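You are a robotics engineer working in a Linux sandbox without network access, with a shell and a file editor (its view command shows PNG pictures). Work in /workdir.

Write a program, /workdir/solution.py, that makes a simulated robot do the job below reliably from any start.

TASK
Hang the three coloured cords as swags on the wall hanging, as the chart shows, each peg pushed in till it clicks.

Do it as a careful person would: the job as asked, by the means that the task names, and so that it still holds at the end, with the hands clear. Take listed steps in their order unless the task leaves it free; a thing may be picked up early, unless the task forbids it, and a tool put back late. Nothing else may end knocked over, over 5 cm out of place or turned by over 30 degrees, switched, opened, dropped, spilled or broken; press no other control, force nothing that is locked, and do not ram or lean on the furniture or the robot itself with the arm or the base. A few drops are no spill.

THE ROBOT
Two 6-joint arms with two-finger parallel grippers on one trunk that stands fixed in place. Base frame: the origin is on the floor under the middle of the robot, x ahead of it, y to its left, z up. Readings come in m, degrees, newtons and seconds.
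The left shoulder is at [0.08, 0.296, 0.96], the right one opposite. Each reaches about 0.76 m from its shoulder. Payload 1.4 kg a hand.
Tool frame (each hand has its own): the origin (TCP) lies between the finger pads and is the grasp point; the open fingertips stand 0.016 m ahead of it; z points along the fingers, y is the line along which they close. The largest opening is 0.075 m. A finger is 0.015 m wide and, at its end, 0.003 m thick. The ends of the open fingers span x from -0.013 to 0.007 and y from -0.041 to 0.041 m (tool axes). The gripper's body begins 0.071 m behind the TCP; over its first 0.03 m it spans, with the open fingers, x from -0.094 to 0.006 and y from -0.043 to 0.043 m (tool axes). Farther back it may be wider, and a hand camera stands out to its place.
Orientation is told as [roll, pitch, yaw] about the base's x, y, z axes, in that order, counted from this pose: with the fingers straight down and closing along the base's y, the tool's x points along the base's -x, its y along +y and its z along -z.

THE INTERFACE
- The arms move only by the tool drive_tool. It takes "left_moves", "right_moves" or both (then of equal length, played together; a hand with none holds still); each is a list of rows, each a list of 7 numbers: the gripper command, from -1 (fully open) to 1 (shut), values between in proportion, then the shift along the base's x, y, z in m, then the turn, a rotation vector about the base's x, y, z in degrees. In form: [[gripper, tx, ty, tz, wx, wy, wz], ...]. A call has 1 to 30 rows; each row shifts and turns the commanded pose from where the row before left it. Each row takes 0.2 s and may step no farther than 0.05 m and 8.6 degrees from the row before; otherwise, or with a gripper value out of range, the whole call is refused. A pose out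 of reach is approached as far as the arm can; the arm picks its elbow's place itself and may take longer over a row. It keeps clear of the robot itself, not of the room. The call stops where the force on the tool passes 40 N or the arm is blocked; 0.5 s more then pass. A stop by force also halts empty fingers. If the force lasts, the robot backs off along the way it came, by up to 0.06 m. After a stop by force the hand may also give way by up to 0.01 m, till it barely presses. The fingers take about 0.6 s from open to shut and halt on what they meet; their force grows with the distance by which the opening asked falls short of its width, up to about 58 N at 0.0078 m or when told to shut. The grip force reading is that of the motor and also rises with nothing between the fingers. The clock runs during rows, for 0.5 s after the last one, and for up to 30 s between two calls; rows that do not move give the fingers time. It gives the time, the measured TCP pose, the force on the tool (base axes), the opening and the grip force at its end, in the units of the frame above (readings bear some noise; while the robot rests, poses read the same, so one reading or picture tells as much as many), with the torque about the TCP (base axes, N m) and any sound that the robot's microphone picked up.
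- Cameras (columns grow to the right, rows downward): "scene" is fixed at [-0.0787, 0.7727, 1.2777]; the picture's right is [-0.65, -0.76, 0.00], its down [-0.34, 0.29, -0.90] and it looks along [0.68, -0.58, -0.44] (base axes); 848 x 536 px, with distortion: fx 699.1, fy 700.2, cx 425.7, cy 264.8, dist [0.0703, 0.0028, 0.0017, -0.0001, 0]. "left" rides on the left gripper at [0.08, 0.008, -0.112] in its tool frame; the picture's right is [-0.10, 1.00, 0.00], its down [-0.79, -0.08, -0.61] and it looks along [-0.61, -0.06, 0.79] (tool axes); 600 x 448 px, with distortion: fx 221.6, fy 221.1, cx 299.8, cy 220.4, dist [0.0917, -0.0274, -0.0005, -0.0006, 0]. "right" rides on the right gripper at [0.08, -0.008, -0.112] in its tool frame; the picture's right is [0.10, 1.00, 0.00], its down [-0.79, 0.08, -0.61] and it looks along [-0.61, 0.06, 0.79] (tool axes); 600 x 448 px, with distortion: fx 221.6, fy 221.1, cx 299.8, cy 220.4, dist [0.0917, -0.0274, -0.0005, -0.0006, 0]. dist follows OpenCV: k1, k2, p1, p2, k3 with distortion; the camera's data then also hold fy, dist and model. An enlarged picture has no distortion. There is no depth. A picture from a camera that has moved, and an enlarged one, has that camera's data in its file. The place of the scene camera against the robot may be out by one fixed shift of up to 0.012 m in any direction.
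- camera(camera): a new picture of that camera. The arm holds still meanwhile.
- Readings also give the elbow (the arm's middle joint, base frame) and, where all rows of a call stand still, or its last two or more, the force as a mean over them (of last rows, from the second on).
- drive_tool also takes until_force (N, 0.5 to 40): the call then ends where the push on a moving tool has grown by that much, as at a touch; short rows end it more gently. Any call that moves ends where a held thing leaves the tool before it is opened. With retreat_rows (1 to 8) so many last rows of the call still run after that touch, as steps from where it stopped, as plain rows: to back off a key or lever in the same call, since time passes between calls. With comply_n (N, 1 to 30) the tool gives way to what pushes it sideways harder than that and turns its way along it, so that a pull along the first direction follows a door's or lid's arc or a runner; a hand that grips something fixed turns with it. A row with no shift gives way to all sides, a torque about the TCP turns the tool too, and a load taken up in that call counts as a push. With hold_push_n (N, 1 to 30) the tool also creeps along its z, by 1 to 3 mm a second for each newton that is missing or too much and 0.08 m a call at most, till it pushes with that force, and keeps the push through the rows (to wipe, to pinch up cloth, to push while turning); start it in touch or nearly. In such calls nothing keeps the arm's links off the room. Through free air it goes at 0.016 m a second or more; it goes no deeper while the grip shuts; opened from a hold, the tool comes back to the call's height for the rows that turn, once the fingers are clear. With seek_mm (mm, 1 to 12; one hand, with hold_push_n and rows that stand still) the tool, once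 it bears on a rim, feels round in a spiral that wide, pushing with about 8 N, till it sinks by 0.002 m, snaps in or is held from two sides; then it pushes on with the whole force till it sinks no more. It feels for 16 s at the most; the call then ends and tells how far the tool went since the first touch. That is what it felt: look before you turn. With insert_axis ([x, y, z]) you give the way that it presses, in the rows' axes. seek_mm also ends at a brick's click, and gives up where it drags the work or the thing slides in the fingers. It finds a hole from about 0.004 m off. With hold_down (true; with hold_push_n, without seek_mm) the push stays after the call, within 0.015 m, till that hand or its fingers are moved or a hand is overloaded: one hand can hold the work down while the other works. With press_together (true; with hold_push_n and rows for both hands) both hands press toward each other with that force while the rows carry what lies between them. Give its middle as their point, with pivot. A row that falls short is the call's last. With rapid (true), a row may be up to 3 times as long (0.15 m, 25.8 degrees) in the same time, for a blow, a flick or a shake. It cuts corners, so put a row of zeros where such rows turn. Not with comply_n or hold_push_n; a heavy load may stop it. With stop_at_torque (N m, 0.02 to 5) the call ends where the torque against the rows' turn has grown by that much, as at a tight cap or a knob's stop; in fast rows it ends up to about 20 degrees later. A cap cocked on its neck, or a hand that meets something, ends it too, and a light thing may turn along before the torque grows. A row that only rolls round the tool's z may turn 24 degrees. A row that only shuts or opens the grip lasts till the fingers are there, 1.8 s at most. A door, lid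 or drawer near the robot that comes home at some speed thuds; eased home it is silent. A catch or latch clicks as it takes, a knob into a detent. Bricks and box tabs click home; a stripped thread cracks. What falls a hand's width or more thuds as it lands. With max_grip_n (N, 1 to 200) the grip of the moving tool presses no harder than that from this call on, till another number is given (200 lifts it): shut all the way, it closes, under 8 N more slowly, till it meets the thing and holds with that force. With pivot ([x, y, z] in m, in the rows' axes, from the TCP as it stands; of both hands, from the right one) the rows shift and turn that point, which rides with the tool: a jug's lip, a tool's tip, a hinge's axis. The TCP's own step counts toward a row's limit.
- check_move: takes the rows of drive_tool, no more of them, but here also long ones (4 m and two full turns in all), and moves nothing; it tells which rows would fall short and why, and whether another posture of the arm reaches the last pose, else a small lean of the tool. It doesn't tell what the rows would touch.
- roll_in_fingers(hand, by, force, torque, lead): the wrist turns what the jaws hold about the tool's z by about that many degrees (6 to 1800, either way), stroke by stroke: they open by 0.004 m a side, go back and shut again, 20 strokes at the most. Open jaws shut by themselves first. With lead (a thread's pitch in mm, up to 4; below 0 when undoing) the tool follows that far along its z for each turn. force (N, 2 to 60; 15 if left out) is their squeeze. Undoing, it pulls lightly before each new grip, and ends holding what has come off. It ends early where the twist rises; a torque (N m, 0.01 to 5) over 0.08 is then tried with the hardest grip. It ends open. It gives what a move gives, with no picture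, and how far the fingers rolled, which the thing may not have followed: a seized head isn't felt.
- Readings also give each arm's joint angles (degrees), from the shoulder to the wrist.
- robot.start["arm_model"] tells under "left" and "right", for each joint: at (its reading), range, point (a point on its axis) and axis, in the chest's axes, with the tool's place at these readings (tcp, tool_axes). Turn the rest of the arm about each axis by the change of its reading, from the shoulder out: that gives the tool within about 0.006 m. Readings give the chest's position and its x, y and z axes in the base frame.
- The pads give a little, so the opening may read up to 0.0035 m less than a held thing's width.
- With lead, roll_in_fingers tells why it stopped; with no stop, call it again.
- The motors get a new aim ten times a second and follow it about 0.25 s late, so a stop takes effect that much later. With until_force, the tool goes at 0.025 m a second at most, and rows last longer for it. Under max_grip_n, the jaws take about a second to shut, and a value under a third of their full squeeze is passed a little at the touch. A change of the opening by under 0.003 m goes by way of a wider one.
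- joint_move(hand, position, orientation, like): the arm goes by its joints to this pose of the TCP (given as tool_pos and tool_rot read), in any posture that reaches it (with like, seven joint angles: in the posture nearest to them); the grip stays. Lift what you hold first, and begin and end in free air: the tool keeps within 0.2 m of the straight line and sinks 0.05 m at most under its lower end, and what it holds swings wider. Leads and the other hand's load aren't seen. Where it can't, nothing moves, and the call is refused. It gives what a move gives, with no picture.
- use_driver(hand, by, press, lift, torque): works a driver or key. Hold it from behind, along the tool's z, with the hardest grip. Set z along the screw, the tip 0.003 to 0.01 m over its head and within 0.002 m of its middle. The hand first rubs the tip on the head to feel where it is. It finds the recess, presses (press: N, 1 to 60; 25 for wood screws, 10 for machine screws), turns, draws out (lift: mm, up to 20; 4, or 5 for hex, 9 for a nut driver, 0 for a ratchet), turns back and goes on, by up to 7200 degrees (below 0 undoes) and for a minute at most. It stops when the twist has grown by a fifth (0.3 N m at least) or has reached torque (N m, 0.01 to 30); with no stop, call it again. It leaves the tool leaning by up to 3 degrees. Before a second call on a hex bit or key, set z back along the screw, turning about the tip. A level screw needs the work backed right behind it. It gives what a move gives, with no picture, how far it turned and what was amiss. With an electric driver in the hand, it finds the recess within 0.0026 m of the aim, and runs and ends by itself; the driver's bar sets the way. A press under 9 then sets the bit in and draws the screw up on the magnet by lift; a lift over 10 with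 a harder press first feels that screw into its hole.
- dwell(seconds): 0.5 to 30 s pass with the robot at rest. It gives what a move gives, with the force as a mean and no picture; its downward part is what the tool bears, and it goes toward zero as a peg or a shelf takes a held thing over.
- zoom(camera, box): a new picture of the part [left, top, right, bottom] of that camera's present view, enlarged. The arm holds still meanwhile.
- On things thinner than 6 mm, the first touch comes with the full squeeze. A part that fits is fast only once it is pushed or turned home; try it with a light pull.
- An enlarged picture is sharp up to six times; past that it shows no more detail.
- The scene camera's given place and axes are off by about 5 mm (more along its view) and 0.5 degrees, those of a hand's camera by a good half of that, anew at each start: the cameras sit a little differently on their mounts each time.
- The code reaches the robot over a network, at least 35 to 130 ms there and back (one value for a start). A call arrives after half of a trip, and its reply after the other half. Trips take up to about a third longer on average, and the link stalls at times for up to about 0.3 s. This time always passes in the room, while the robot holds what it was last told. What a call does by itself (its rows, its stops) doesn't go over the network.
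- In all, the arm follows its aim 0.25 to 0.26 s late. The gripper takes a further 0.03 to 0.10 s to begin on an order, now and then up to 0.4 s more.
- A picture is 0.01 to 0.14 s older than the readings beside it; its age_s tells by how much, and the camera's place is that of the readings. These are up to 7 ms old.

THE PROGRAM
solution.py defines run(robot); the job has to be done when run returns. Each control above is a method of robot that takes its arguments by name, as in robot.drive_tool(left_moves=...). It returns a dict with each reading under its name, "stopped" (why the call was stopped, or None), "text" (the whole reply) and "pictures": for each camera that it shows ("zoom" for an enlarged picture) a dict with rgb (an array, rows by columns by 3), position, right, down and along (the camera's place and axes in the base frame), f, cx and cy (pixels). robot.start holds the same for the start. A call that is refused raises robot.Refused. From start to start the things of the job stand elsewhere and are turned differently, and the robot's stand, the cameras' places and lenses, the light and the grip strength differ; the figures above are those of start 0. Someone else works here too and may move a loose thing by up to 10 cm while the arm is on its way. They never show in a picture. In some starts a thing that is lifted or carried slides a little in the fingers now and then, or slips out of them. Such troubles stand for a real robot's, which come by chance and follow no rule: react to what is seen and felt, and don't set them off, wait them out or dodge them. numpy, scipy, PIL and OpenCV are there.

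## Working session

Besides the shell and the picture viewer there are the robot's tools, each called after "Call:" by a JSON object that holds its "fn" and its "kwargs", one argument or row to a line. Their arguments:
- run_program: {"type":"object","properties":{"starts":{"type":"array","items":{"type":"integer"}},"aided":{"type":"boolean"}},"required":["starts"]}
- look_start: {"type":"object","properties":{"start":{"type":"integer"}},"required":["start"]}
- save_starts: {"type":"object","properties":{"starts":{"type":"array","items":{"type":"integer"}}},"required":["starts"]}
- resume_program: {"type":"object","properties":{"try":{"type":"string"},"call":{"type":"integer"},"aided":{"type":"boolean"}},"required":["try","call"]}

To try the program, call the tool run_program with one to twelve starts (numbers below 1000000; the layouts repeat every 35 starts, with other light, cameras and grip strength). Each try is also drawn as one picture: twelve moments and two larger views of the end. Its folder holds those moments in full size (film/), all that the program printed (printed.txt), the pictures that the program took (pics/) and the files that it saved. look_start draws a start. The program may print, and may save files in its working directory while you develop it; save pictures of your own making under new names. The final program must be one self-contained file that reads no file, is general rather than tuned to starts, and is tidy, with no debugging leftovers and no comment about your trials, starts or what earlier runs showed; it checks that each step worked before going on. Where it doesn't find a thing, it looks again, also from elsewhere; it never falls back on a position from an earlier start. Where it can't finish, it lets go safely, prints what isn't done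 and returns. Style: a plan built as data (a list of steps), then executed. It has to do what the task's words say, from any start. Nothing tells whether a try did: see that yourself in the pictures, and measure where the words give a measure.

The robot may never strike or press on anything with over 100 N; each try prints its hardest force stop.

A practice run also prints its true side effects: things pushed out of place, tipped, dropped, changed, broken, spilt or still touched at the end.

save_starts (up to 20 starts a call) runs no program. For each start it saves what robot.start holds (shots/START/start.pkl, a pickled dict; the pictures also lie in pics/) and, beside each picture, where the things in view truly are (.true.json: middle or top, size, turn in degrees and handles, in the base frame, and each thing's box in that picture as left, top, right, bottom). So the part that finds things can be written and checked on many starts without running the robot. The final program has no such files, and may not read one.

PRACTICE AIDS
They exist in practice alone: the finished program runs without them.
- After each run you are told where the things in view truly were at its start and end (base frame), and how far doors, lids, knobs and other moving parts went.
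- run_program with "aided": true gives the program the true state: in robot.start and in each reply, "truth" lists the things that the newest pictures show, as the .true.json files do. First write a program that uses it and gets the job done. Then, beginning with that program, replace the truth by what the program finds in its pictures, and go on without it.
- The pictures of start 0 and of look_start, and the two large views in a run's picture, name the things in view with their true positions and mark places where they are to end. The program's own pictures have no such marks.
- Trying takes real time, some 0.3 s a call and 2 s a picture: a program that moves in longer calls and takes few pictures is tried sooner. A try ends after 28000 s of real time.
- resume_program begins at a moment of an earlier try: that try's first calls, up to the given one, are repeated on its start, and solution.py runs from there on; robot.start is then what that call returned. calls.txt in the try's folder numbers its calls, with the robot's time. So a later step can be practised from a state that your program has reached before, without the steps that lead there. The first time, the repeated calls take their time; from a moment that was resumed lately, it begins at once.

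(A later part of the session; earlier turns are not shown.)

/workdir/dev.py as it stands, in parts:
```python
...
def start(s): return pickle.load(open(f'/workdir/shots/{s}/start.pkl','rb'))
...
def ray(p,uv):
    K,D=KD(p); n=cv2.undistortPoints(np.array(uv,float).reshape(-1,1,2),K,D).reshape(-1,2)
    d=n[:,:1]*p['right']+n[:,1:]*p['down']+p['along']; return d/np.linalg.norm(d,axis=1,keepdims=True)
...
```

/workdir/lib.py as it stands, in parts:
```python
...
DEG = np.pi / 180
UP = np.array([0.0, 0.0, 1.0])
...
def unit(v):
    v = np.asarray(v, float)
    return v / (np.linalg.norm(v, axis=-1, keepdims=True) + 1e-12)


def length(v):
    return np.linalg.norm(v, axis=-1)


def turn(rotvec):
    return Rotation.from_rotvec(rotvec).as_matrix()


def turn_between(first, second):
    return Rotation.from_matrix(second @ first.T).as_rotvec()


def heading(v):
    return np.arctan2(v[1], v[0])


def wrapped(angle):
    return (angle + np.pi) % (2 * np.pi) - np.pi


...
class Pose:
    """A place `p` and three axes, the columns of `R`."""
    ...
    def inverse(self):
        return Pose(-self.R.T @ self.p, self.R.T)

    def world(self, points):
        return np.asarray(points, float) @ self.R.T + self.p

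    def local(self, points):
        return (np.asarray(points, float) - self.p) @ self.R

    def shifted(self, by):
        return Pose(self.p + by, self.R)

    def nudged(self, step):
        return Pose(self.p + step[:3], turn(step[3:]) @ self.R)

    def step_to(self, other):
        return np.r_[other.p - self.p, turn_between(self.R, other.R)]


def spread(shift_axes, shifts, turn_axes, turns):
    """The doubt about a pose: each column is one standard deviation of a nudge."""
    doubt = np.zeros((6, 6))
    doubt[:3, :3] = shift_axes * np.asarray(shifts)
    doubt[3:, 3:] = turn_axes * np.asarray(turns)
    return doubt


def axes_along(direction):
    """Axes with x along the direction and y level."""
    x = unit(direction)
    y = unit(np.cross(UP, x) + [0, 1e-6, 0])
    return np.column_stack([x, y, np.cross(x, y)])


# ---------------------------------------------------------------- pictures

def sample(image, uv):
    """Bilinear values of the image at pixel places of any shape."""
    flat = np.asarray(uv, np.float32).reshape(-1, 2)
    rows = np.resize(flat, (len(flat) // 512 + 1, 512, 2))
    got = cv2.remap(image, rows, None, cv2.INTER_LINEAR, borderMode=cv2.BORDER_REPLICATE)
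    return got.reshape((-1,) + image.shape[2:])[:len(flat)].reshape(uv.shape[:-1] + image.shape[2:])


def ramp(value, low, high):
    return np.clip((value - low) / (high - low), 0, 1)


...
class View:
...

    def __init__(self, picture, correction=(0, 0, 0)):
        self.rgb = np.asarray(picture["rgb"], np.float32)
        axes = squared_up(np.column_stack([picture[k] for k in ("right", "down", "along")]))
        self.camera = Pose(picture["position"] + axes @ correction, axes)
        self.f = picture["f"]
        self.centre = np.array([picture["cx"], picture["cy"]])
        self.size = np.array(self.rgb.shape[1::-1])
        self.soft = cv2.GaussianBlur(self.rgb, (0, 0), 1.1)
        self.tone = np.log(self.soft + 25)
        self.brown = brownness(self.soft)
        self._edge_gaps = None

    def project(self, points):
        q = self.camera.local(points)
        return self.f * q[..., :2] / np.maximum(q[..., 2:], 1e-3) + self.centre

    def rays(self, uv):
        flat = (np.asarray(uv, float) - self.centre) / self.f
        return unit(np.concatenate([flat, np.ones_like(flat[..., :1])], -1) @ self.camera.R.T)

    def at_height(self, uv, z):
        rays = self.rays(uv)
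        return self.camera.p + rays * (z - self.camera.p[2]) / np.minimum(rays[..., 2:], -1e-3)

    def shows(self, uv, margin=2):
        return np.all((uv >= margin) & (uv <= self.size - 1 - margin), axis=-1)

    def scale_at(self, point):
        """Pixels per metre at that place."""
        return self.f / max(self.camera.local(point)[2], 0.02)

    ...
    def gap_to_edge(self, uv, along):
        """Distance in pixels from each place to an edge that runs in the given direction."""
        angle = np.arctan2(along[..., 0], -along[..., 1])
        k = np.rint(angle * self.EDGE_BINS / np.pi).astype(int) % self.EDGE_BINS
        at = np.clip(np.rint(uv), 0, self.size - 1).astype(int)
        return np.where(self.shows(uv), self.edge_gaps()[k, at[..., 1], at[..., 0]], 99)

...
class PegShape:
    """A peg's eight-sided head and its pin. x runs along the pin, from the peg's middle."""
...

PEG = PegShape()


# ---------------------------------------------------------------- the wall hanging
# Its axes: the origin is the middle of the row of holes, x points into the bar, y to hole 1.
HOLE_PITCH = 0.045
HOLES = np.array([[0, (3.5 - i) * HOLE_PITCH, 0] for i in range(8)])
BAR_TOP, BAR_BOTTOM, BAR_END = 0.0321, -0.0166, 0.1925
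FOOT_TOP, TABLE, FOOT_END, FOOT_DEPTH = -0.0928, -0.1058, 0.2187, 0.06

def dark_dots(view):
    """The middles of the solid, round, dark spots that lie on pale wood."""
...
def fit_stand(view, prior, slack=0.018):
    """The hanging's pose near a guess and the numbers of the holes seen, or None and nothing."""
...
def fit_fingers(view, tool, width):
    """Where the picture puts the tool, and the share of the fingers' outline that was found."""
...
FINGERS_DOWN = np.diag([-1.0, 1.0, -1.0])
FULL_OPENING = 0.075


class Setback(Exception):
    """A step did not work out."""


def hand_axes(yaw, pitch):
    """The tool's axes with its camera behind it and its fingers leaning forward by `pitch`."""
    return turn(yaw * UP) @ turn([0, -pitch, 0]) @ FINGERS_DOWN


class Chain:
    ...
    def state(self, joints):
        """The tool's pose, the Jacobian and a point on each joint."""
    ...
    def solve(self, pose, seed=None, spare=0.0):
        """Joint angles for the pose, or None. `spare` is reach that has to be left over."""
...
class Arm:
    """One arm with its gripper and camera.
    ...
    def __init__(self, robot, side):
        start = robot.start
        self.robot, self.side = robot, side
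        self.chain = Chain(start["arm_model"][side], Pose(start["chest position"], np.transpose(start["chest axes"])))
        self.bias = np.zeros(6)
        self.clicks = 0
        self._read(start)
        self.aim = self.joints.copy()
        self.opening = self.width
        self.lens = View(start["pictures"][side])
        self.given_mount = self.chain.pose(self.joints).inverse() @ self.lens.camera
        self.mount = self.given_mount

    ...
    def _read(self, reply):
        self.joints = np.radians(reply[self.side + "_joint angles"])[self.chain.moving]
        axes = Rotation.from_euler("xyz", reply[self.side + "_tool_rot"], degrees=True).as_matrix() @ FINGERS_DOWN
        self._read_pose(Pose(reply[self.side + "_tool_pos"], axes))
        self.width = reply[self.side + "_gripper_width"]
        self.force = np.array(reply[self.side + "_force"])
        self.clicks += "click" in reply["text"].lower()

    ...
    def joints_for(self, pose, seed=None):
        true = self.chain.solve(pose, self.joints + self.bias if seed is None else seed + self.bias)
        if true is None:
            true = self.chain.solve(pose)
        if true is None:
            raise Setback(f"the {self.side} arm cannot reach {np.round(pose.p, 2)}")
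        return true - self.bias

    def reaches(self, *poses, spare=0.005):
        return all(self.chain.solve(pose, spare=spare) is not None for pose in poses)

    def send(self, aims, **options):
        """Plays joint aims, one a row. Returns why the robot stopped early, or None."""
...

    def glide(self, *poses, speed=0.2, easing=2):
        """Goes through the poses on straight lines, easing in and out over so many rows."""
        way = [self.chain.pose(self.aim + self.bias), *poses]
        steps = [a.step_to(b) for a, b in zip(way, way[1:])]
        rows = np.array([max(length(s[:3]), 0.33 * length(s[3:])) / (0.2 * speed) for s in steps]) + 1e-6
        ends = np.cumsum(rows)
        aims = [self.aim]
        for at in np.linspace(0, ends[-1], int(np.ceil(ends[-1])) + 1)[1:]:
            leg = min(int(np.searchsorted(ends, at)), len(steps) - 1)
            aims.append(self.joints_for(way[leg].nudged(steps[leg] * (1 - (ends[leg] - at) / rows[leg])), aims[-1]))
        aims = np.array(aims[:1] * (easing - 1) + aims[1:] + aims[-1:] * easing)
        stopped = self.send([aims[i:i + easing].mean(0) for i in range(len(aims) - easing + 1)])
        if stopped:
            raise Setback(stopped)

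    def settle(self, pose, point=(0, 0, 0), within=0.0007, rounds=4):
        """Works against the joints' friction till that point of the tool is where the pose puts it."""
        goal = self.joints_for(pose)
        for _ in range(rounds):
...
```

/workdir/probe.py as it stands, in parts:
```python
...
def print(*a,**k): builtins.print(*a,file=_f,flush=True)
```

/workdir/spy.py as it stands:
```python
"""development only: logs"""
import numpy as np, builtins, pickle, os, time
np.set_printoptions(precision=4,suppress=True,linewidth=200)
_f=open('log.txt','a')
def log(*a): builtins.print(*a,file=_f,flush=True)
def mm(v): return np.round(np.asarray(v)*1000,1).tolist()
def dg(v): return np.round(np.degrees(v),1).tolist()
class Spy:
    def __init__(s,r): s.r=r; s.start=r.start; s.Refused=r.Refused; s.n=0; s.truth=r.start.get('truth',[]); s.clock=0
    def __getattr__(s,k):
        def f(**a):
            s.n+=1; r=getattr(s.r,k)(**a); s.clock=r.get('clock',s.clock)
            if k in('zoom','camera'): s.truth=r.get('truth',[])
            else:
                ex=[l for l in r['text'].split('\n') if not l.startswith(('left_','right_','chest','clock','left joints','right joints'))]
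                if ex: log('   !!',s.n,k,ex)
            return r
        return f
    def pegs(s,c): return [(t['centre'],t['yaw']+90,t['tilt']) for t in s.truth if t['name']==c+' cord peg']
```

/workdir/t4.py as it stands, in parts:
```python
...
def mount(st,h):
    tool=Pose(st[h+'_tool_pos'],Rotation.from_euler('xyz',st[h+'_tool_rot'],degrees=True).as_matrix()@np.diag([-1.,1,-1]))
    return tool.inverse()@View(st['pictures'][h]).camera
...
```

View /workdir/v/a.png

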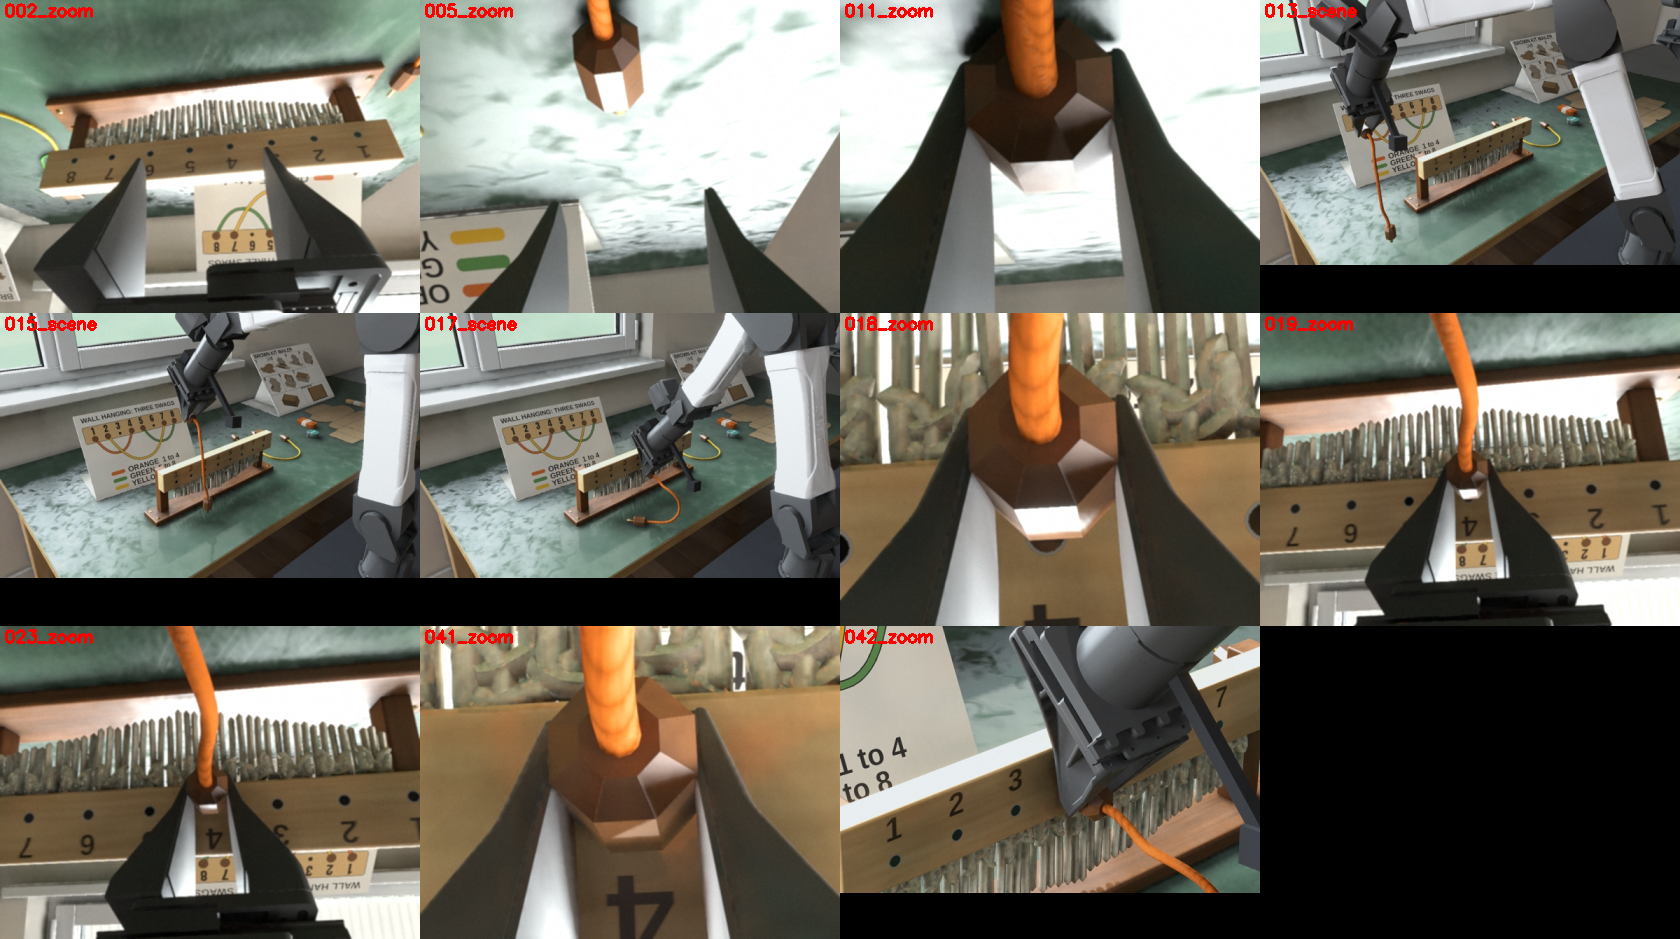

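```bash
cd /workdir; python3 - <<'E'
from dev import *
p=start(5)['pictures']['scene'];q=start(3)['pictures']['scene']
a=ray(p,[(437,399)])[0];b=ray(q,[(184/.75,(738-402)/.75)])[0]
t=np.linalg.lstsq(np.c_[a,-b],q['position']-p['position'],rcond=None)[0];print(p['position']+t[0]*a,q['position']+t[1]*b)
s=open('src/e_stand.py').read()
s=s.replace("HOLE_PITCH = 0.045","HOLE_PITCH = 0.044").replace("0.0321, -0.0166, 0.1925","0.0314, -0.0162, 0.188").replace("FOOT_TOP, TABLE, FOOT_END, FOOT_DEPTH = -0.0928, -0.1058, 0.2187, 0.06","FOOT_TOP, FOOT_BOTTOM, FOOT_END, FOOT_DEPTH = -0.0907, -0.1034, 0.214, 0.06\nTABLE = -0.105")
s+='''

def stand_likeness(view, pose, span):
    """How clearly the bar's edges and the brown foot show along that stretch of holes (0 to 1)."""
    def line(z):
        return view.project(pose.world([(0, y, z) for y in np.linspace(-span / 2, span / 2, 40)]))

    slack = max(2.0, 0.003 * view.scale_at(pose.p))
    edges = [np.mean(view.gap_to_edge(uv, np.gradient(uv, axis=0)) < slack) for uv in map(line, (BAR_TOP, BAR_BOTTOM))]
    foot = max(sample(view.brown, line(z)).mean() for z in np.linspace(-0.12, -0.08, 12))
    return min(*edges, foot)


def find_hole_row(view):
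    """The pose of the best row of evenly spaced holes and how many it has, with no guess to go by."""
    dots = dark_dots(view)
    dots = dots[view.rays(dots)[:, 2] < -0.1]
    flat = view.at_height(dots, view.camera.p[2] - 1)
    rows = set()
    for row in map(list, combinations(range(len(dots)), 2)):
        stride = length(flat[row[0]] - flat[row[1]]) / length(flat[row[0]] - view.camera.p)
        if not HOLE_PITCH / 0.8 < stride < HOLE_PITCH / 0.12:
            continue
        for _ in range(2):
            while len(row) < 8:
                step = flat[row[-1]] - flat[row[-2]]
                near = int(np.argmin(length(flat - flat[row[-1]] - step)))
                aside = abs((dots[near] - dots[row[-1]]) @ (unit(dots[row[-1]] - dots[row[0]])[::-1] * [-1, 1]))
                if length(flat[near] - flat[row[-1]] - step) > 0.15 * length(step) or aside > 1.5:
                    break
                row.append(near)
            row.reverse()
        if len(row) >= 4:
            rows.add(min(tuple(row), tuple(row[::-1])))
    best = (0, None, 0)
    for row in map(list, rows):
        span = HOLE_PITCH * (len(row) - 1)
        if np.cross(flat[row[-1]] - view.camera.p, flat[row[0]] - view.camera.p)[2] < 0:
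            row.reverse()
        ends = view.camera.p + (flat[[row[0], row[-1]]] - view.camera.p) * span / length(flat[row[0]] - flat[row[-1]])
        guess = Pose.level(ends.mean(0), heading(ends[0] - ends[1]) - np.pi / 2)
        holes = np.outer(np.linspace(span / 2, -span / 2, len(row)), [0, 1, 0])
        doubt = spread(guess.R, (0.05,) * 3, guess.R, (3 * DEG, 0.1 * DEG, 10 * DEG))
        solved = least_squares(
            lambda z: np.r_[3 * (view.project(guess.nudged(doubt @ z).world(holes)) - dots[row]).ravel(), z], np.zeros(6))
        pose = guess.nudged(doubt @ solved.x)
        likeness = stand_likeness(view, pose, span)
        if likeness > 0.35 and likeness * len(row) > best[0]:
            best = (likeness * len(row), pose, len(row))
    return best[1:]
'''
open('src/e_stand.py','w').write(s)
s=open('src/d_peg.py').read()
s+='''

def cord_colour(view, points):
    """The colour of the cord that runs through these places."""
    pixels = sample(view.soft, view.project(points)).reshape(-1, 3)
    chroma = np.ptp(pixels, axis=1)
    r, g, b = np.median(pixels[chroma >= np.median(chroma)], axis=0)
    hue = (r - g) / (max(r, g) - min(r, b) + 1e-6)
    if g + 8 < 1.12 * (b + 8):
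        return None
    return "orange" if hue > 0.33 else "yellow" if hue > -0.3 else "green"


class TableMap:
    """The table around a place as seen from above, at the height of a lying peg's axis."""
    CELL = 0.00125

    def __init__(self, view, middle, radius):
        self.view, self.corner = view, middle - [radius, radius, 0]
        ticks = np.arange(0, 2 * radius, self.CELL)
        x, y = np.meshgrid(ticks, ticks)
        uv = view.project(self.corner + np.dstack([x, y, 0 * x]))
        self.shown = view.shows(uv)
        self.brown = sample(view.brown, uv) * self.shown
        tone = np.log(cv2.blur(sample(view.soft, uv), (3, 3)) + 20)
        ridge = cv2.morphologyEx(tone[..., 1] - tone[..., 2], cv2.MORPH_TOPHAT, self._disc(0.008).astype(np.uint8))
        self.ridge = (ramp(ridge, 0.06, 0.22) * self.shown).astype(np.float32)

    def _disc(self, outer, inner=-1):
        n = int(outer / self.CELL)
        away = np.hypot(*np.mgrid[-n:n + 1, -n:n + 1]) * self.CELL
        return ((away <= outer) & (away > inner)).astype(np.float32)

    def cord_at(self, points):
        return sample(self.ridge, (points - self.corner)[..., :2] / self.CELL)

    def likely_pegs(self):
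        """Brown lumps with a cord leading off: (colour, rough pose), the clearest first."""
        inside, around = (cv2.filter2D(self.brown, -1, k / k.sum()) for k in (self._disc(0.0115), self._disc(0.031, 0.025)))
        lump = cv2.GaussianBlur(inside - around, (0, 0), 2)
        back, aside, bend = np.meshgrid(np.arange(0.002, 0.04, 0.002), (-0.005, -0.0025, 0, 0.0025, 0.005),
                                        (-26, -16, -8, 0, 8, 16, 26), indexing="ij")
        arcs = np.stack([-0.02 - back, aside + bend * back ** 2 / 2, 0 * back], -1).reshape(len(back), -1, 3)
        yaws = np.arange(0, 360, 8) * DEG
        fans = np.array([arcs @ turn(yaw * UP).T for yaw in yaws])
        cost = (15 * np.abs(aside) + 0.004 * np.abs(bend))[0].ravel()
        found = []
        for row, column in np.argwhere((lump > 0.28) & (lump == ndimage.maximum_filter(lump, 15)) & self.shown):
            head = self.corner + np.array([column, row, 0]) * self.CELL
            cord = self.cord_at(head + fans).mean(1) - cost
            way, arc = np.unravel_index(cord.argmax(), cord.shape)
            if cord.max() > 0.4:
                pose = Pose.level(head, yaws[way]) @ Pose(-PEG.HEAD)
                found.append((cord.max() * lump[row, column], cord_colour(self.view, head + fans[way, :, arc]), pose))
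        return [one[1:] for one in sorted(found, key=lambda one: -one[0])]

    def follow_cord(self, peg, far=0.16, stride=0.005):
        """Poses along the cord behind a peg, each facing the way to the peg."""
        trails = [(0.0, [Pose.level(peg.world([PEG.REAR, 0, 0]), peg.yaw)])]
        for _ in range(int(far / stride)):
            longer = {}
            for merit, trail in trails:
                for bend in np.arange(-18, 19, 6) * DEG:
                    on = Pose.level(trail[-1].p, trail[-1].yaw + bend) @ Pose([-stride, 0, 0])
                    gain = merit + self.cord_at(on.world([(0, y, 0) for y in (-0.002, 0, 0.002)])).mean() - 2 * bend ** 2
                    key = (*np.rint(on.p[:2] / 0.002), round(on.yaw / 0.2))
                    if key not in longer or gain > longer[key][0]:
                        longer[key] = (gain, trail + [on])
            trails = sorted(longer.values(), key=lambda one: -one[0])[:15]
        return [on for on in trails[0][1][3:] if self.cord_at(on.p[None])[0] > 0.4]
'''
open('src/d_peg.py','w').write(s)
s=open('src/g_arm.py').read()
s=s.replace('''self.clicks += "click" in reply["text"].lower()''','''heard = " ".join(line for line in reply["text"].lower().splitlines() if line.startswith("heard"))
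        self.clicks += "snap" in heard or "click" in heard''')
s=s.replace('''    def reaches(self, *poses, spare=0.005):
        return all(self.chain.solve(pose, spare=spare) is not None for pose in poses)
''','''    def strain(self, *poses, spare=0.006):
        """How near the poses bring the wrist to its limits (0 to 1), or None if one cannot be taken."""
        worst = 0.0
        for pose in poses:
            if length(pose.world([-0.044, 0, -0.166]) - self.chain.points[1]) > self.chain.span + 0.1:
                return None
            joints = self.chain.solve(pose, spare=spare)
            if joints is None:
                return None
            foot, shoulder, elbow = self.chain.state(joints)[2][:3]
            own = np.r_[np.linspace(foot, shoulder, 3), np.linspace(shoulder, elbow, 8)]
            balls = pose.world(HAND_BALLS[:, :3])
            gaps = np.minimum(length(balls[:, None] - own).min(1) - 0.05, gap_to_box(balls, SHOULDER_BEAM) - 0.015)
            if (gaps < HAND_BALLS[:, 3]).any():
                return None
            share = np.abs(2 * joints - self.chain.high - self.chain.low) / (self.chain.high - self.chain.low)
            worst = max(worst, share[4:].max())
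        return worst

    def reaches(self, *poses, spare=0.006):
        return self.strain(*poses, spare=spare) is not None

    def bearing(self, point):
        return heading(point - self.chain.points[0])

    def stance(self, bearing, height=0.1, pitch=40 * DEG):
        """A pose high above the table, close to the shoulder."""
        return Pose(Pose.level(self.chain.points[0], bearing).world([0.29, 0, height]), hand_axes(bearing, pitch))

    def drawn_in(self, pose):
        """The nearest pose of that height in easy reach, toward or away from the shoulder."""
        inward = -turn(self.bearing(pose.p) * UP)[:, 0]
        for by in sorted(np.arange(-0.12, 0.3, 0.02), key=abs):
            if self.reaches(pose.shifted(by * inward), spare=0.012):
                return pose.shifted(by * inward)
        raise Setback(f"the {self.side} arm finds no way past {np.round(pose.p, 2)}")
''')
s=s.replace('''FULL_OPENING = 0.075
''','''FULL_OPENING = 0.075
SHOULDER_BEAM = ((-0.15, -0.43, 0.82), (0.15, 0.43, 0.9))

# Balls (x, y, z, radius in tool axes) that cover the half-open fingers, the gripper, the wrist and the camera.
HAND_BALLS = 1e-3 * np.array(
    [(x, side * y, z, r) for side in (1, -1) for x, y, z, r in (
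        (0, 23, 8, 7), (-12, 26, -20, 13), (-14, 32, -52, 18), (-50, 28, -58, 18), (-20, 26, -85, 24), (-72, 26, -85, 24))]
    + [(-44, 0, -125, 33), (-44, 0, -175, 50), (30, 0, -135, 15), (89, 0, -123, 22)])
''')
s=s.replace('''        if stopped:
            raise Setback(stopped)
''','''        if stopped:
            raise Setback(stopped)
        if length(self.pose.p - poses[-1].p) > 0.025:
            self.aim = self.joints.copy()
            raise Setback(f"the {self.side} arm fell short of {np.round(poses[-1].p, 2)}")
''')
s=s.replace("        self.clicks = 0\n","        self.clicks = 0\n        self.calibrated = False\n        self.held = None\n")
open('src/g_arm.py','w').write(s)
s=open('src/b_geom.py').read()
s+='''

def gap_to_box(points, box):
    return length(np.maximum(np.maximum(np.subtract(box[0], points), np.subtract(points, box[1])), 0))
'''
open('src/b_geom.py','w').write(s)
s=open('src/c_view.py').read()
s=s.replace(", correction=(0, 0, 0)","").replace(" + axes @ correction","")
open('src/c_view.py','w').write(s)
E
cat > src/h_bench.py <<'E'
# ---------------------------------------------------------------- what is known of the workplace

Sighting = namedtuple("Sighting", "pose table")


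class Bench:
    """Finds the hanging and the pegs, and moves the hands among them."""
    SAFE_HEIGHT = 0.125
    # Places to look for a cord, in the hanging's axes, and how steeply to look down at each.
    LOOKOUTS = ((0.02, 0.31, 54), (0.05, -0.31, 52), (-0.08, 0.0, 58), (-0.08, -0.3, 64), (0.12, 0.26, 70),
                (0.18, -0.28, 66), (-0.08, 0.33, 64), (0.14, 0.0, 72), (0.03, -0.5, 56), (0.24, -0.33, 45))

    def __init__(self, robot):
        self.robot = robot
        self.arms = {side: Arm(robot, side) for side in ("left", "right")}
        self.stand = None
        self.stand_views = []
        self.seated = {}
        self.hints = {}

    def hole(self, number):
        return self.stand @ Pose(HOLES[number - 1])

    def on_table(self, x, y):
        return self.stand.world([x, y, TABLE + PEG.RADIUS])

    # ---- moving

    def clearance(self, *poses, swags=False):
        """The least gap between the hand at those poses and the hanging with its pegs."""
        boxes = [((0, -BAR_END, TABLE), (0.046, BAR_END, BAR_TOP)), ((0, -FOOT_END, TABLE), (FOOT_DEPTH, FOOT_END, FOOT_TOP))]
        for y in (HOLES[number - 1, 1] for number in self.seated):
            boxes.append(((-0.11, y - 0.06, TABLE), (0, y + 0.06, 0.01)) if swags
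                         else ((-0.045, y - 0.011, -0.011), (0, y + 0.011, 0.011)))
        balls = np.array([self.stand.local(pose.world(HAND_BALLS[:, :3])) for pose in poses])
        return min((gap_to_box(balls, box) - HAND_BALLS[:, 3]).min() for box in boxes)

    def raised(self, arm, pose, height):
        return arm.drawn_in(pose.shifted(max(0, self.stand.p[2] + height - pose.p[2]) * UP))

    def travel(self, arm, pose):
        """Takes an empty hand to the pose, over the top of the hanging unless the way is free."""
        for other in self.arms.values():
            if other is not arm:
                self.park(other)
        self._fly(arm, pose)

    def _fly(self, arm, pose):
        now = arm.pose
        line = [now.nudged(now.step_to(pose) * share) for share in np.linspace(0.1, 1, 12)]
        if self.stand is None or self.clearance(*line, swags=True) > 0.02:
            way = [pose]
        else:
            way = [self.raised(arm, now, self.SAFE_HEIGHT), self.raised(arm, pose, self.SAFE_HEIGHT), pose]
        try:
            arm.plan_glide(way)
        except Setback:
            middle = arm.stance(arm.bearing((now.p + pose.p) / 2), pitch=20 * DEG)
            way = [middle, pose] if self.stand is None else [
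                self.raised(arm, now, self.SAFE_HEIGHT), middle, self.raised(arm, pose, self.SAFE_HEIGHT), pose]
        arm.glide(*way)

    def park(self, arm):
        pose = arm.stance((40 if arm.side == "left" else -40) * DEG, 0.13, 20 * DEG)
        if length(arm.pose.p - pose.p) > 0.05:
            self._fly(arm, pose)

    def vantage(self, arm, at, distance, slope, yaws):
        """A pose from which the hand's camera has a free view of that place, or None."""
        for yaw in yaws:
            for farther in (1, 1.2, 0.85):
                for above_fingers in (26, 16):
                    axes = hand_axes(yaw, (52 + above_fingers) * DEG - slope)
                    eye = at + farther * distance * (turn(yaw * UP) @ [-np.cos(slope), 0, np.sin(slope)])
                    pose = Pose(eye - axes @ arm.mount.p, axes)
                    if arm.reaches(pose, spare=0.015) and (self.stand is None or self.clearance(pose, swags=True) > 0.025):
                        return pose
        return None

    # ---- the hanging

    def face_stand(self, arm, stand, aside=0.0, slope=36 * DEG):
        """Looks at the row of holes from the front, or as near to it as the arm gets."""
        yaw = stand.yaw + aside
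        toward = np.clip(wrapped(arm.bearing(stand.p) - yaw), -40 * DEG, 40 * DEG)
        pose = (self.vantage(arm, stand.p, 0.29, slope, (yaw, yaw + toward / 2, yaw + toward))
                or self.vantage(arm, stand.p, 0.29, 55 * DEG, (yaw, yaw + toward / 2, yaw + toward)))
        if pose is None:
            return None
        arm.opening = OPEN
        self.travel(arm, pose)
        return arm.look(stand.p - 0.02 * UP, 1.35)

    def find_stand(self):
        for height, pitch in ((0.09, 40), (0.04, 32)):
            for outward in (-15, 35, -55, 75):
                for arm in self.arms.values():
                    bearing = (outward if arm.side == "left" else -outward) * DEG
                    self.travel(arm, arm.stance(bearing, height, pitch * DEG))
                    view = arm.look(arm.pose.world([0.03, 0, 0.02]), 1.5)
                    for _ in range(4):
                        stand, count = find_hole_row(view) if view else (None, 0)
                        if count == len(HOLES):
                            self.stand = Pose.level(stand.p, stand.yaw)
                            self.note_stand(arm, view, stand)
                            return
                        view = self.face_stand(arm, stand) if count else None
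        raise Setback("the wall hanging is not to be seen")

    def note_stand(self, arm, view, guess):
        """Fits the hanging in a view, then all joint biases and its place to all views so far."""
        stand, holes = fit_stand(view, guess)
        if len(holes) < 6:
            return False
        self.stand_views.append((arm, arm.joints.copy(), view.camera.inverse() @ stand))
        arms, before = list(self.arms.values()), self.stand
        usual = np.array([1, 1, 1, 2, 2, 2]) * DEG

        def unpack(z):
            return dict(zip(arms, z[:12].reshape(2, 6) * usual)), Pose.level(before.p + 0.01 * z[12:15], before.yaw + DEG * z[15])

        def misses(z):
            biases, level = unpack(z)
            gaps = [level.step_to(one.chain.pose(joints + biases[one]) @ one.mount @ seen)
                    for one, joints, seen in self.stand_views]
            return np.r_[(np.array(gaps) / np.repeat([0.0025, 0.5 * DEG], 3)).ravel(), z[:12]]

        biases, self.stand = unpack(least_squares(misses, np.zeros(16), loss="soft_l1", f_scale=2, max_nfev=15).x)
        for one in arms:
            one.bias = biases[one]
        return True

    def calibrate(self, side):
        """Learns where the camera sits on that hand, and how far the arm's readings are off."""
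        arm, good, fingers_found = self.arms[side], 0, 0.0
        for aside, slope in ((0, 36), (22, 48), (-22, 28), (-10, 52), (12, 30), (0, 44)):
            view = self.face_stand(arm, self.stand, aside * DEG, slope * DEG)
            if view is not None:
                row, count = find_hole_row(view)
                if count == len(HOLES) or good:
                    good += self.note_stand(arm, view, row if count == len(HOLES) else self.stand)
            if good == 3:
                break
        if not good:
            return
        for y in sorted((0.1, -0.1, 0.28, -0.28), key=lambda y: length(self.on_table(0, y) - arm.pose.p)):
            place = self.stand.world([-0.13, y, 0.0])
            pose = Pose(place, hand_axes(arm.bearing(place), 5 * DEG))
            pose = pose if arm.reaches(pose, spare=0.015) else arm.drawn_in(pose.shifted(0.1 * UP))
            self.travel(arm, pose)
            view = arm.look(arm.pose.p, 4)
            tool, found = fit_fingers(view, arm.pose, arm.width)
            if found > max(fingers_found, 0.5):
                arm.mount, fingers_found = tool.inverse() @ view.camera, found
            if found > 0.65:
                break
        arm.calibrated = True

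    # ---- the pegs

    def examine(self, view, guess, colour, slack=0.006, swing=12 * DEG):
        """The pose of a peg of that colour near the guess, or None."""
        away = guess.p - view.camera.p
        doubt = spread(axes_along(away), (0.03 * length(away), slack, slack), guess.R, (14 * DEG, 5 * DEG, swing))
        pose, quality = PEG.fit(view, guess, doubt)
        return pose if quality > PEG_QUALITY and self.colour_behind(view, pose) == colour else None

    @staticmethod
    def colour_behind(view, peg):
        return cord_colour(view, peg.world([(PEG.REAR - x, y, 0) for x in np.arange(0.003, 0.012, 0.001)
                                            for y in (-0.0015, 0, 0.0015)]))

    def is_loose(self, view, pose):
        """Whether what shows at that place is something else than a peg in its hole."""
        sight = unit(pose.p - view.camera.p)
        return all(length(np.cross(self.hole(n).world([-0.015, 0, 0]) - view.camera.p, sight)) > 0.016 for n in self.seated)

    def survey(self, colour, at, slope):
        """The loose pegs of a colour that a hand's camera finds around that place."""
        arms = sorted(self.arms.values(), key=lambda arm: (not arm.calibrated, length(arm.pose.p - at) / 3
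                                                           + length(arm.chain.points[0] - at)))
        for arm in arms:
            pose = self.vantage(arm, at, 0.37, slope, (arm.bearing(at),))
            if pose is not None:
                break
        else:
            return []
        arm.opening = OPEN
        self.travel(arm, pose)
        table = TableMap(arm.look(at, 1.7), at, 0.3)
        likely = [(hue, guess) for hue, guess in table.likely_pegs() if self.is_loose(table.view, guess)]
        found = []
        for guess in [guess for hue, guess in likely if hue == colour][:4]:
            if len(found) + list(self.seated.values()).count(colour) < 2:
                peg = self.examine(arm.look(guess.p, 6), guess, colour)
                if peg is not None and all(length(peg.p - other.pose.p) > 0.015 for other in found):
                    found.append(Sighting(peg, table))
        return found

    def search(self, colour):
        """Yields the loose pegs of a colour as seen from one lookout after another."""
        lookouts = [(self.on_table(x, y), slope * DEG) for x, y, slope in self.LOOKOUTS]
        if colour in self.hints:
            hint = self.on_table(*self.stand.local(self.hints[colour])[:2])
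            lookouts = [(hint, 56 * DEG)] + sorted(lookouts, key=lambda lookout: length(lookout[0] - hint))
        for at, slope in lookouts:
            found = self.survey(colour, at, slope)
            if found:
                self.hints[colour] = np.mean([one.pose.p for one in found], axis=0)
                yield found
E
python3 - <<'E'
s=open('src/g_arm.py').read()
a=s.index("    def glide("); b=s.index("        if stopped:\n            raise Setback(stopped)")
s=s[:a]+'''    def plan_glide(self, poses, speed=0.2):
        """Joint aims, one a row, along straight lines through the poses."""
        way = [self.chain.pose(self.aim + self.bias), *poses]
        steps = [a.step_to(b) for a, b in zip(way, way[1:])]
        rows = np.array([max(length(s[:3]), 0.29 * length(s[3:])) / (0.2 * speed) for s in steps]) + 1e-6
        ends = np.cumsum(rows)
        aims = [self.aim]
        for at in np.linspace(0, ends[-1], int(np.ceil(ends[-1])) + 1)[1:]:
            leg = min(int(np.searchsorted(ends, at)), len(steps) - 1)
            aims.append(self.joints_for(way[leg].nudged(steps[leg] * (1 - (ends[leg] - at) / rows[leg])), aims[-1]))
            if np.abs(aims[-1] - aims[-2]).max() > 45 * DEG:
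                raise Setback(f"the {self.side} arm cannot follow that way")
        return aims[1:]

    def glide(self, *poses, speed=0.2, easing=2):
        """Goes through the poses, easing in and out over so many rows."""
        aims = self.plan_glide(poses, speed)
        aims = np.array([self.aim] * (easing - 1) + aims + aims[-1:] * easing)
        stopped = self.send([aims[i:i + easing].mean(0) for i in range(len(aims) - easing + 1)])
'''+s[b:]
s=s.replace("FULL_OPENING = 0.075\n","FULL_OPENING, OPEN, AJAR = 0.075, 0.042, 0.031\n")
open('src/g_arm.py','w').write(s)
s=open('src/d_peg.py').read()
s=s.replace("PEG = PegShape()\n","PEG = PegShape()\nPEG_QUALITY = 0.4\n")
open('src/d_peg.py','w').write(s)
E
cat >> spy.py <<'E'
def hook(lib,robot):
    """wrap the library's functions so that each logs, and keep the views"""
    os.makedirs('views',exist_ok=True); t0=time.time()
    def P(p): return None if p is None else (mm(p.p),dg([p.yaw,np.arcsin(p.R[2,0])]))
    def wrap(owner,name,after):
        f=getattr(owner,name)
        def g(*a,**k):
            r=f(*a,**k)
            try: after(r,*a,**k)
            except Exception as e: log('hook error',name,repr(e))
            return r
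        setattr(owner,name,g)
    calls=[]
    def keep(kind,v,*a):
        calls.append((kind,getattr(v,'n',0),a)); pickle.dump(calls,open('views/calls.pkl','wb'))
    def look(v,arm,at,zoom):
        import cv2
        v.n=robot.n; cv2.imwrite(f'views/{v.n:03d}.png',v.rgb[:,:,::-1].astype(np.uint8))
        pickle.dump(dict(p=v.camera.p,R=v.camera.R,f=v.f,c=v.centre,truth=robot.truth,side=arm.side,zoom=zoom,at=at),open(f'views/{v.n:03d}.pkl','wb'))
    wrap(lib.Arm,'look',look)
    wrap(lib,'find_hole_row',lambda r,v:(log(v.n,'row',r[1],P(r[0])),keep('row',v,r)))
    wrap(lib,'fit_stand',lambda r,v,p,*a,**k:(log(v.n,'stand',r[0] and (mm(p.local(r[0].p)),dg(lib.turn_between(p.R,r[0].R)@p.R)),''.join(map(str,r[1]))),keep('stand',v,r,p)))
    wrap(lib,'fit_fingers',lambda r,v,t,w:(log(v.n,'fingers',mm(t.local(r[0].p)),round(r[1],2)),keep('fingers',v,r,t,w)))
    def fit(r,s,v,p,d,held=False):
        T=[t for t in robot.truth if 'peg' in t['name']]; e=''
        if T: t=min(T,key=lambda t:np.linalg.norm(t['centre']-r[0].p)); e=('truth',t['name'][0],mm(r[0].p-t['centre']),t['yaw']+90,t['tilt'])
        log(v.n,'held' if held else 'peg',P(r[0]),'moved',mm(p.local(r[0].p)),dg(lib.turn_between(p.R,r[0].R)@p.R),'q',round(r[1],2),lib.Bench.colour_behind(v,r[0]),*e); keep('peg',v,r,p,d,held)
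    wrap(lib.PegShape,'fit',fit)
    wrap(lib.TableMap,'likely_pegs',lambda r,t:(log(t.view.n,'likely',[((c or '-')[0],*np.rint(p.p[:2]*1000).astype(int).tolist()) for c,p in r]),keep('likely',t.view,r,t.corner,len(t.brown))))
    wrap(lib.Bench,'calibrate',lambda r,b,side:log('calibrated',side,b.arms[side].calibrated,dg(b.arms[side].bias),P(b.stand),'t',robot.clock,round(time.time()-t0)))
    lib.note=lambda *a:log('  ',robot.n,f'{robot.clock:.0f}s',*[mm(x) if isinstance(x,np.ndarray) else x for x in a])
    return wrap
E
python3 build.py; cat > solution.py <<'E'
import sys; sys.path.insert(0,'/workdir')
import lib
from lib import *
from spy import *
def run(robot):
    robot=Spy(robot); hook(lib,robot); b=Bench(robot)
    b.find_stand(); b.calibrate('left'); b.calibrate('right')
    for c in ('orange','green','yellow'):
        if c!='orange': b.LOOKOUTS=Bench.LOOKOUTS[1:]
        f=next(b.search(c),[]); log(c,len(f))
E
```

```text
[ 0.1829 -0.402   0.8443] [ 0.1833 -0.4025  0.8438]
```

Call:
{"fn": "run_program", "kwargs": {
  "starts": [10,20,28,9],
  "aided": true
}}

```text
start 10: the program crashed; ended at 78 s after 46 calls; force stops 0; side effects: none; picture: runs/010_start10/film.png
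truly, at the start (base frame, m): orange swag cord middle [0.124, 0.624, 0.725]; orange cord peg middle [0.094, 0.7, 0.73], turned -9.0 degrees; orange cord peg middle [0.177, 0.687, 0.73], turned -9.0 degrees; green swag cord middle [0.595, 0.215, 0.725]; green cord peg middle [0.569, 0.291, 0.73], turned -12.0 degrees; green cord peg middle [0.651, 0.273, 0.73], turned -12.0 degrees; yellow swag cord middle [0.512, 0.109, 0.724]; yellow cord peg middle [0.472, 0.213, 0.73], turned -17.0 degrees; yellow cord peg middle [0.602, 0.173, 0.73], turned -17.0 degrees; brown kit mailer left front ear middle [0.735, -0.136, 0.721], turned to -0.0 degrees (shut 90.0, open 0.0)
truly, at the end (base frame, m): orange swag cord middle [0.124, 0.624, 0.725]; orange cord peg middle [0.094, 0.7, 0.73], turned -9.0 degrees; orange cord peg middle [0.177, 0.687, 0.73], turned -9.0 degrees; green swag cord middle [0.595, 0.215, 0.725]; green cord peg middle [0.569, 0.291, 0.73], turned -12.0 degrees; green cord peg middle [0.651, 0.273, 0.73], turned -12.0 degrees; yellow swag cord middle [0.512, 0.109, 0.724]; yellow cord peg middle [0.472, 0.213, 0.73], turned -17.0 degrees; yellow cord peg middle [0.602, 0.173, 0.73], turned -17.0 degrees; swag chart middle [0.508, 0.611, 0.822], turned -57.0 degrees
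truly, parts that move: brown kit mailer left front ear turns from 90 (shut) to 0 (open) degrees: -0 at the start, -0 to -0 on the way, -0 at the end
Traceback (most recent call last):
  File "solution.py", line 7, in run
    b.find_stand(); b.calibrate('left'); b.calibrate('right')
    ~~~~~~~~~~~~^^
  File "/workdir/lib.py", line 894, in find_stand
    raise Setback("the wall hanging is not to be seen")
lib.Setback: the wall hanging is not to be seen

start 20: the program ran to its end; ended at 45 s after 33 calls; force stops 0; side effects: none; picture: runs/010_start20/film.png
truly, at the start (base frame, m): orange swag cord middle [0.521, 0.467, 0.725]; orange cord peg middle [0.583, 0.521, 0.73], turned -80.0 degrees; orange cord peg middle [0.597, 0.438, 0.73], turned -80.0 degrees; green swag cord middle [0.572, -0.197, 0.725]; green cord peg middle [0.614, -0.127, 0.73], turned -62.0 degrees; green cord peg middle [0.654, -0.201, 0.73], turned -62.0 degrees; yellow swag cord middle [0.421, -0.209, 0.724]; yellow cord peg middle [0.513, -0.146, 0.73], turned -93.0 degrees; yellow cord peg middle [0.505, -0.282, 0.73], turned -93.0 degrees; brown kit mailer left front ear middle [0.423, -0.516, 0.721], turned to -0.0 degrees (shut 90.0, open 0.0); brown kit mailer left inner wall middle [0.505, -0.443, 0.721], turned to 0.0 degrees (shut 90.0, open 0.0); brown kit mailer left wall top middle [0.505, -0.475, 0.721], turned to 0.0 degrees (shut 90.0, open 0.0); brown kit mailer left outer wall middle [0.505, -0.507, 0.721], turned to -0.0 degrees (shut 90.0, open 0.0); brown kit mailer front wall middle [0.422, -0.63, 0.721], turned to 0.0 degrees (shut 90.0, open 0.0); bead tin middle [0.585, -0.36, 0.73], turned -90.0 degrees; brown kit mailer middle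 [0.505, -0.63, 0.721], turned -90.0 degrees
truly, at the end (base frame, m): orange swag cord middle [0.521, 0.467, 0.725]; orange cord peg middle [0.583, 0.521, 0.73], turned -80.0 degrees; orange cord peg middle [0.597, 0.438, 0.73], turned -80.0 degrees; green swag cord middle [0.572, -0.197, 0.725]; green cord peg middle [0.614, -0.127, 0.73], turned -62.0 degrees; green cord peg middle [0.654, -0.201, 0.73], turned -62.0 degrees; yellow swag cord middle [0.421, -0.209, 0.724]; yellow cord peg middle [0.513, -0.146, 0.73], turned -93.0 degrees; yellow cord peg middle [0.505, -0.282, 0.73], turned -93.0 degrees; bead tin middle [0.585, -0.36, 0.73], turned -90.0 degrees; brown kit mailer left inner wall middle [0.505, -0.443, 0.721], turned to 0.0 degrees (shut 90.0, open 0.0); cord hank middle [0.665, -0.435, 0.73], turned -5.0 degrees; brown kit mailer left back ear middle [0.587, -0.516, 0.721], turned to 0.0 degrees (shut 90.0, open 0.0)
truly, parts that move: brown kit mailer left front ear turns from 90 (shut) to 0 (open) degrees: -0 at the start, -0 to -0 on the way, -0 at the end; brown kit mailer left inner wall turns from 90 (shut) to 0 (open) degrees: 0 at the start, 0 to 0 on the way, 0 at the end; brown kit mailer left wall top turns from 90 (shut) to 0 (open) degrees: 0 at the start, 0 to 0 on the way, 0 at the end; brown kit mailer left outer wall turns from 90 (shut) to 0 (open) degrees: -0 at the start, -0 to -0 on the way, -0 at the end; brown kit mailer front wall turns from 90 (shut) to 0 (open) degrees: 0 at the start, 0 to 0 on the way, 0 at the end; brown kit mailer right front ear turns from 90 (shut) to 0 (open) degrees: -0 at the start, -0 to -0 on the way, -0 at the end; brown kit mailer left back ear turns from 90 (shut) to 0 (open) degrees: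 0 at the start, 0 to 0 on the way, 0 at the end

start 28: the program ran to its end; ended at 53 s after 38 calls; force stops 0; side effects: none; picture: runs/010_start28/film.png
truly, at the start (base frame, m): orange swag cord middle [0.557, 0.281, 0.725]; orange cord peg middle [0.626, 0.324, 0.73], turned -89.0 degrees; orange cord peg middle [0.628, 0.24, 0.73], turned -89.0 degrees; green swag cord middle [0.69, -0.209, 0.725]; green cord peg middle [0.762, -0.171, 0.73], turned -93.0 degrees; green cord peg middle [0.757, -0.255, 0.73], turned -93.0 degrees; yellow swag cord middle [0.305, -0.323, 0.723]; yellow cord peg middle [0.411, -0.291, 0.73], turned -111.0 degrees; yellow cord peg middle [0.363, -0.418, 0.73], turned -111.0 degrees
truly, at the end (base frame, m): orange swag cord middle [0.557, 0.281, 0.725]; orange cord peg middle [0.626, 0.324, 0.73], turned -89.0 degrees; orange cord peg middle [0.628, 0.24, 0.73], turned -89.0 degrees; green swag cord middle [0.69, -0.209, 0.725]; green cord peg middle [0.762, -0.171, 0.73], turned -93.0 degrees; green cord peg middle [0.757, -0.255, 0.73], turned -93.0 degrees; yellow swag cord middle [0.305, -0.323, 0.723]; yellow cord peg middle [0.411, -0.291, 0.73], turned -111.0 degrees; yellow cord peg middle [0.363, -0.418, 0.73], turned -111.0 degrees; bead tin middle [0.535, -0.56, 0.73], turned -90.0 degrees; brown kit mailer left inner wall middle [0.455, -0.643, 0.721], turned to 0.0 degrees (shut 90.0, open 0.0)
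truly, parts that move: brown kit mailer left inner wall turns from 90 (shut) to 0 (open) degrees: 0 at the start, 0 to 0 on the way, 0 at the end; brown kit mailer left front ear turns from 90 (shut) to 0 (open) degrees: -0 at the start, -0 to -0 on the way, -0 at the end; brown kit mailer left wall top turns from 90 (shut) to 0 (open) degrees: 0 at the start, 0 to 0 on the way, 0 at the end; brown kit mailer left outer wall turns from 90 (shut) to 0 (open) degrees: -0 at the start, -0 to -0 on the way, -0 at the end

start 9: the program ran to its end; ended at 49 s after 35 calls; force stops 0; side effects: none; picture: runs/010_start9/film.png
truly, at the start (base frame, m): orange swag cord middle [0.546, 0.223, 0.725]; orange cord peg middle [0.627, 0.238, 0.73], turned -110.0 degrees; orange cord peg middle [0.597, 0.159, 0.73], turned -110.0 degrees; green swag cord middle [0.551, -0.282, 0.725]; green cord peg middle [0.625, -0.246, 0.73], turned -96.0 degrees; green cord peg middle [0.616, -0.329, 0.73], turned -96.0 degrees; yellow swag cord middle [0.336, -0.426, 0.724]; yellow cord peg middle [0.37, -0.32, 0.73], turned -55.0 degrees; yellow cord peg middle [0.448, -0.432, 0.73], turned -55.0 degrees
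truly, at the end (base frame, m): orange swag cord middle [0.546, 0.223, 0.725]; orange cord peg middle [0.627, 0.238, 0.73], turned -110.0 degrees; green swag cord middle [0.551, -0.282, 0.725]; green cord peg middle [0.625, -0.246, 0.73], turned -96.0 degrees; green cord peg middle [0.616, -0.329, 0.73], turned -96.0 degrees; yellow swag cord middle [0.336, -0.426, 0.724]; yellow cord peg middle [0.37, -0.32, 0.73], turned -55.0 degrees; yellow cord peg middle [0.448, -0.432, 0.73], turned -55.0 degrees; bead tin middle [0.535, -0.56, 0.73], turned -90.0 degrees; brown kit mailer left inner wall middle [0.455, -0.643, 0.721], turned to 0.0 degrees (shut 90.0, open 0.0); brown kit mailer left wall top middle [0.455, -0.675, 0.721], turned to 0.0 degrees (shut 90.0, open 0.0); cord hank middle [0.615, -0.635, 0.73], turned -5.0 degrees; brown kit mailer left outer wall middle [0.455, -0.707, 0.721], turned to -0.0 degrees (shut 90.0, open 0.0)
truly, parts that move: brown kit mailer left inner wall turns from 90 (shut) to 0 (open) degrees: 0 at the start, 0 to 0 on the way, 0 at the end; brown kit mailer left wall top turns from 90 (shut) to 0 (open) degrees: 0 at the start, 0 to 0 on the way, 0 at the end; brown kit mailer left outer wall turns from 90 (shut) to 0 (open) degrees: -0 at the start, -0 to -0 on the way, -0 at the end
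```

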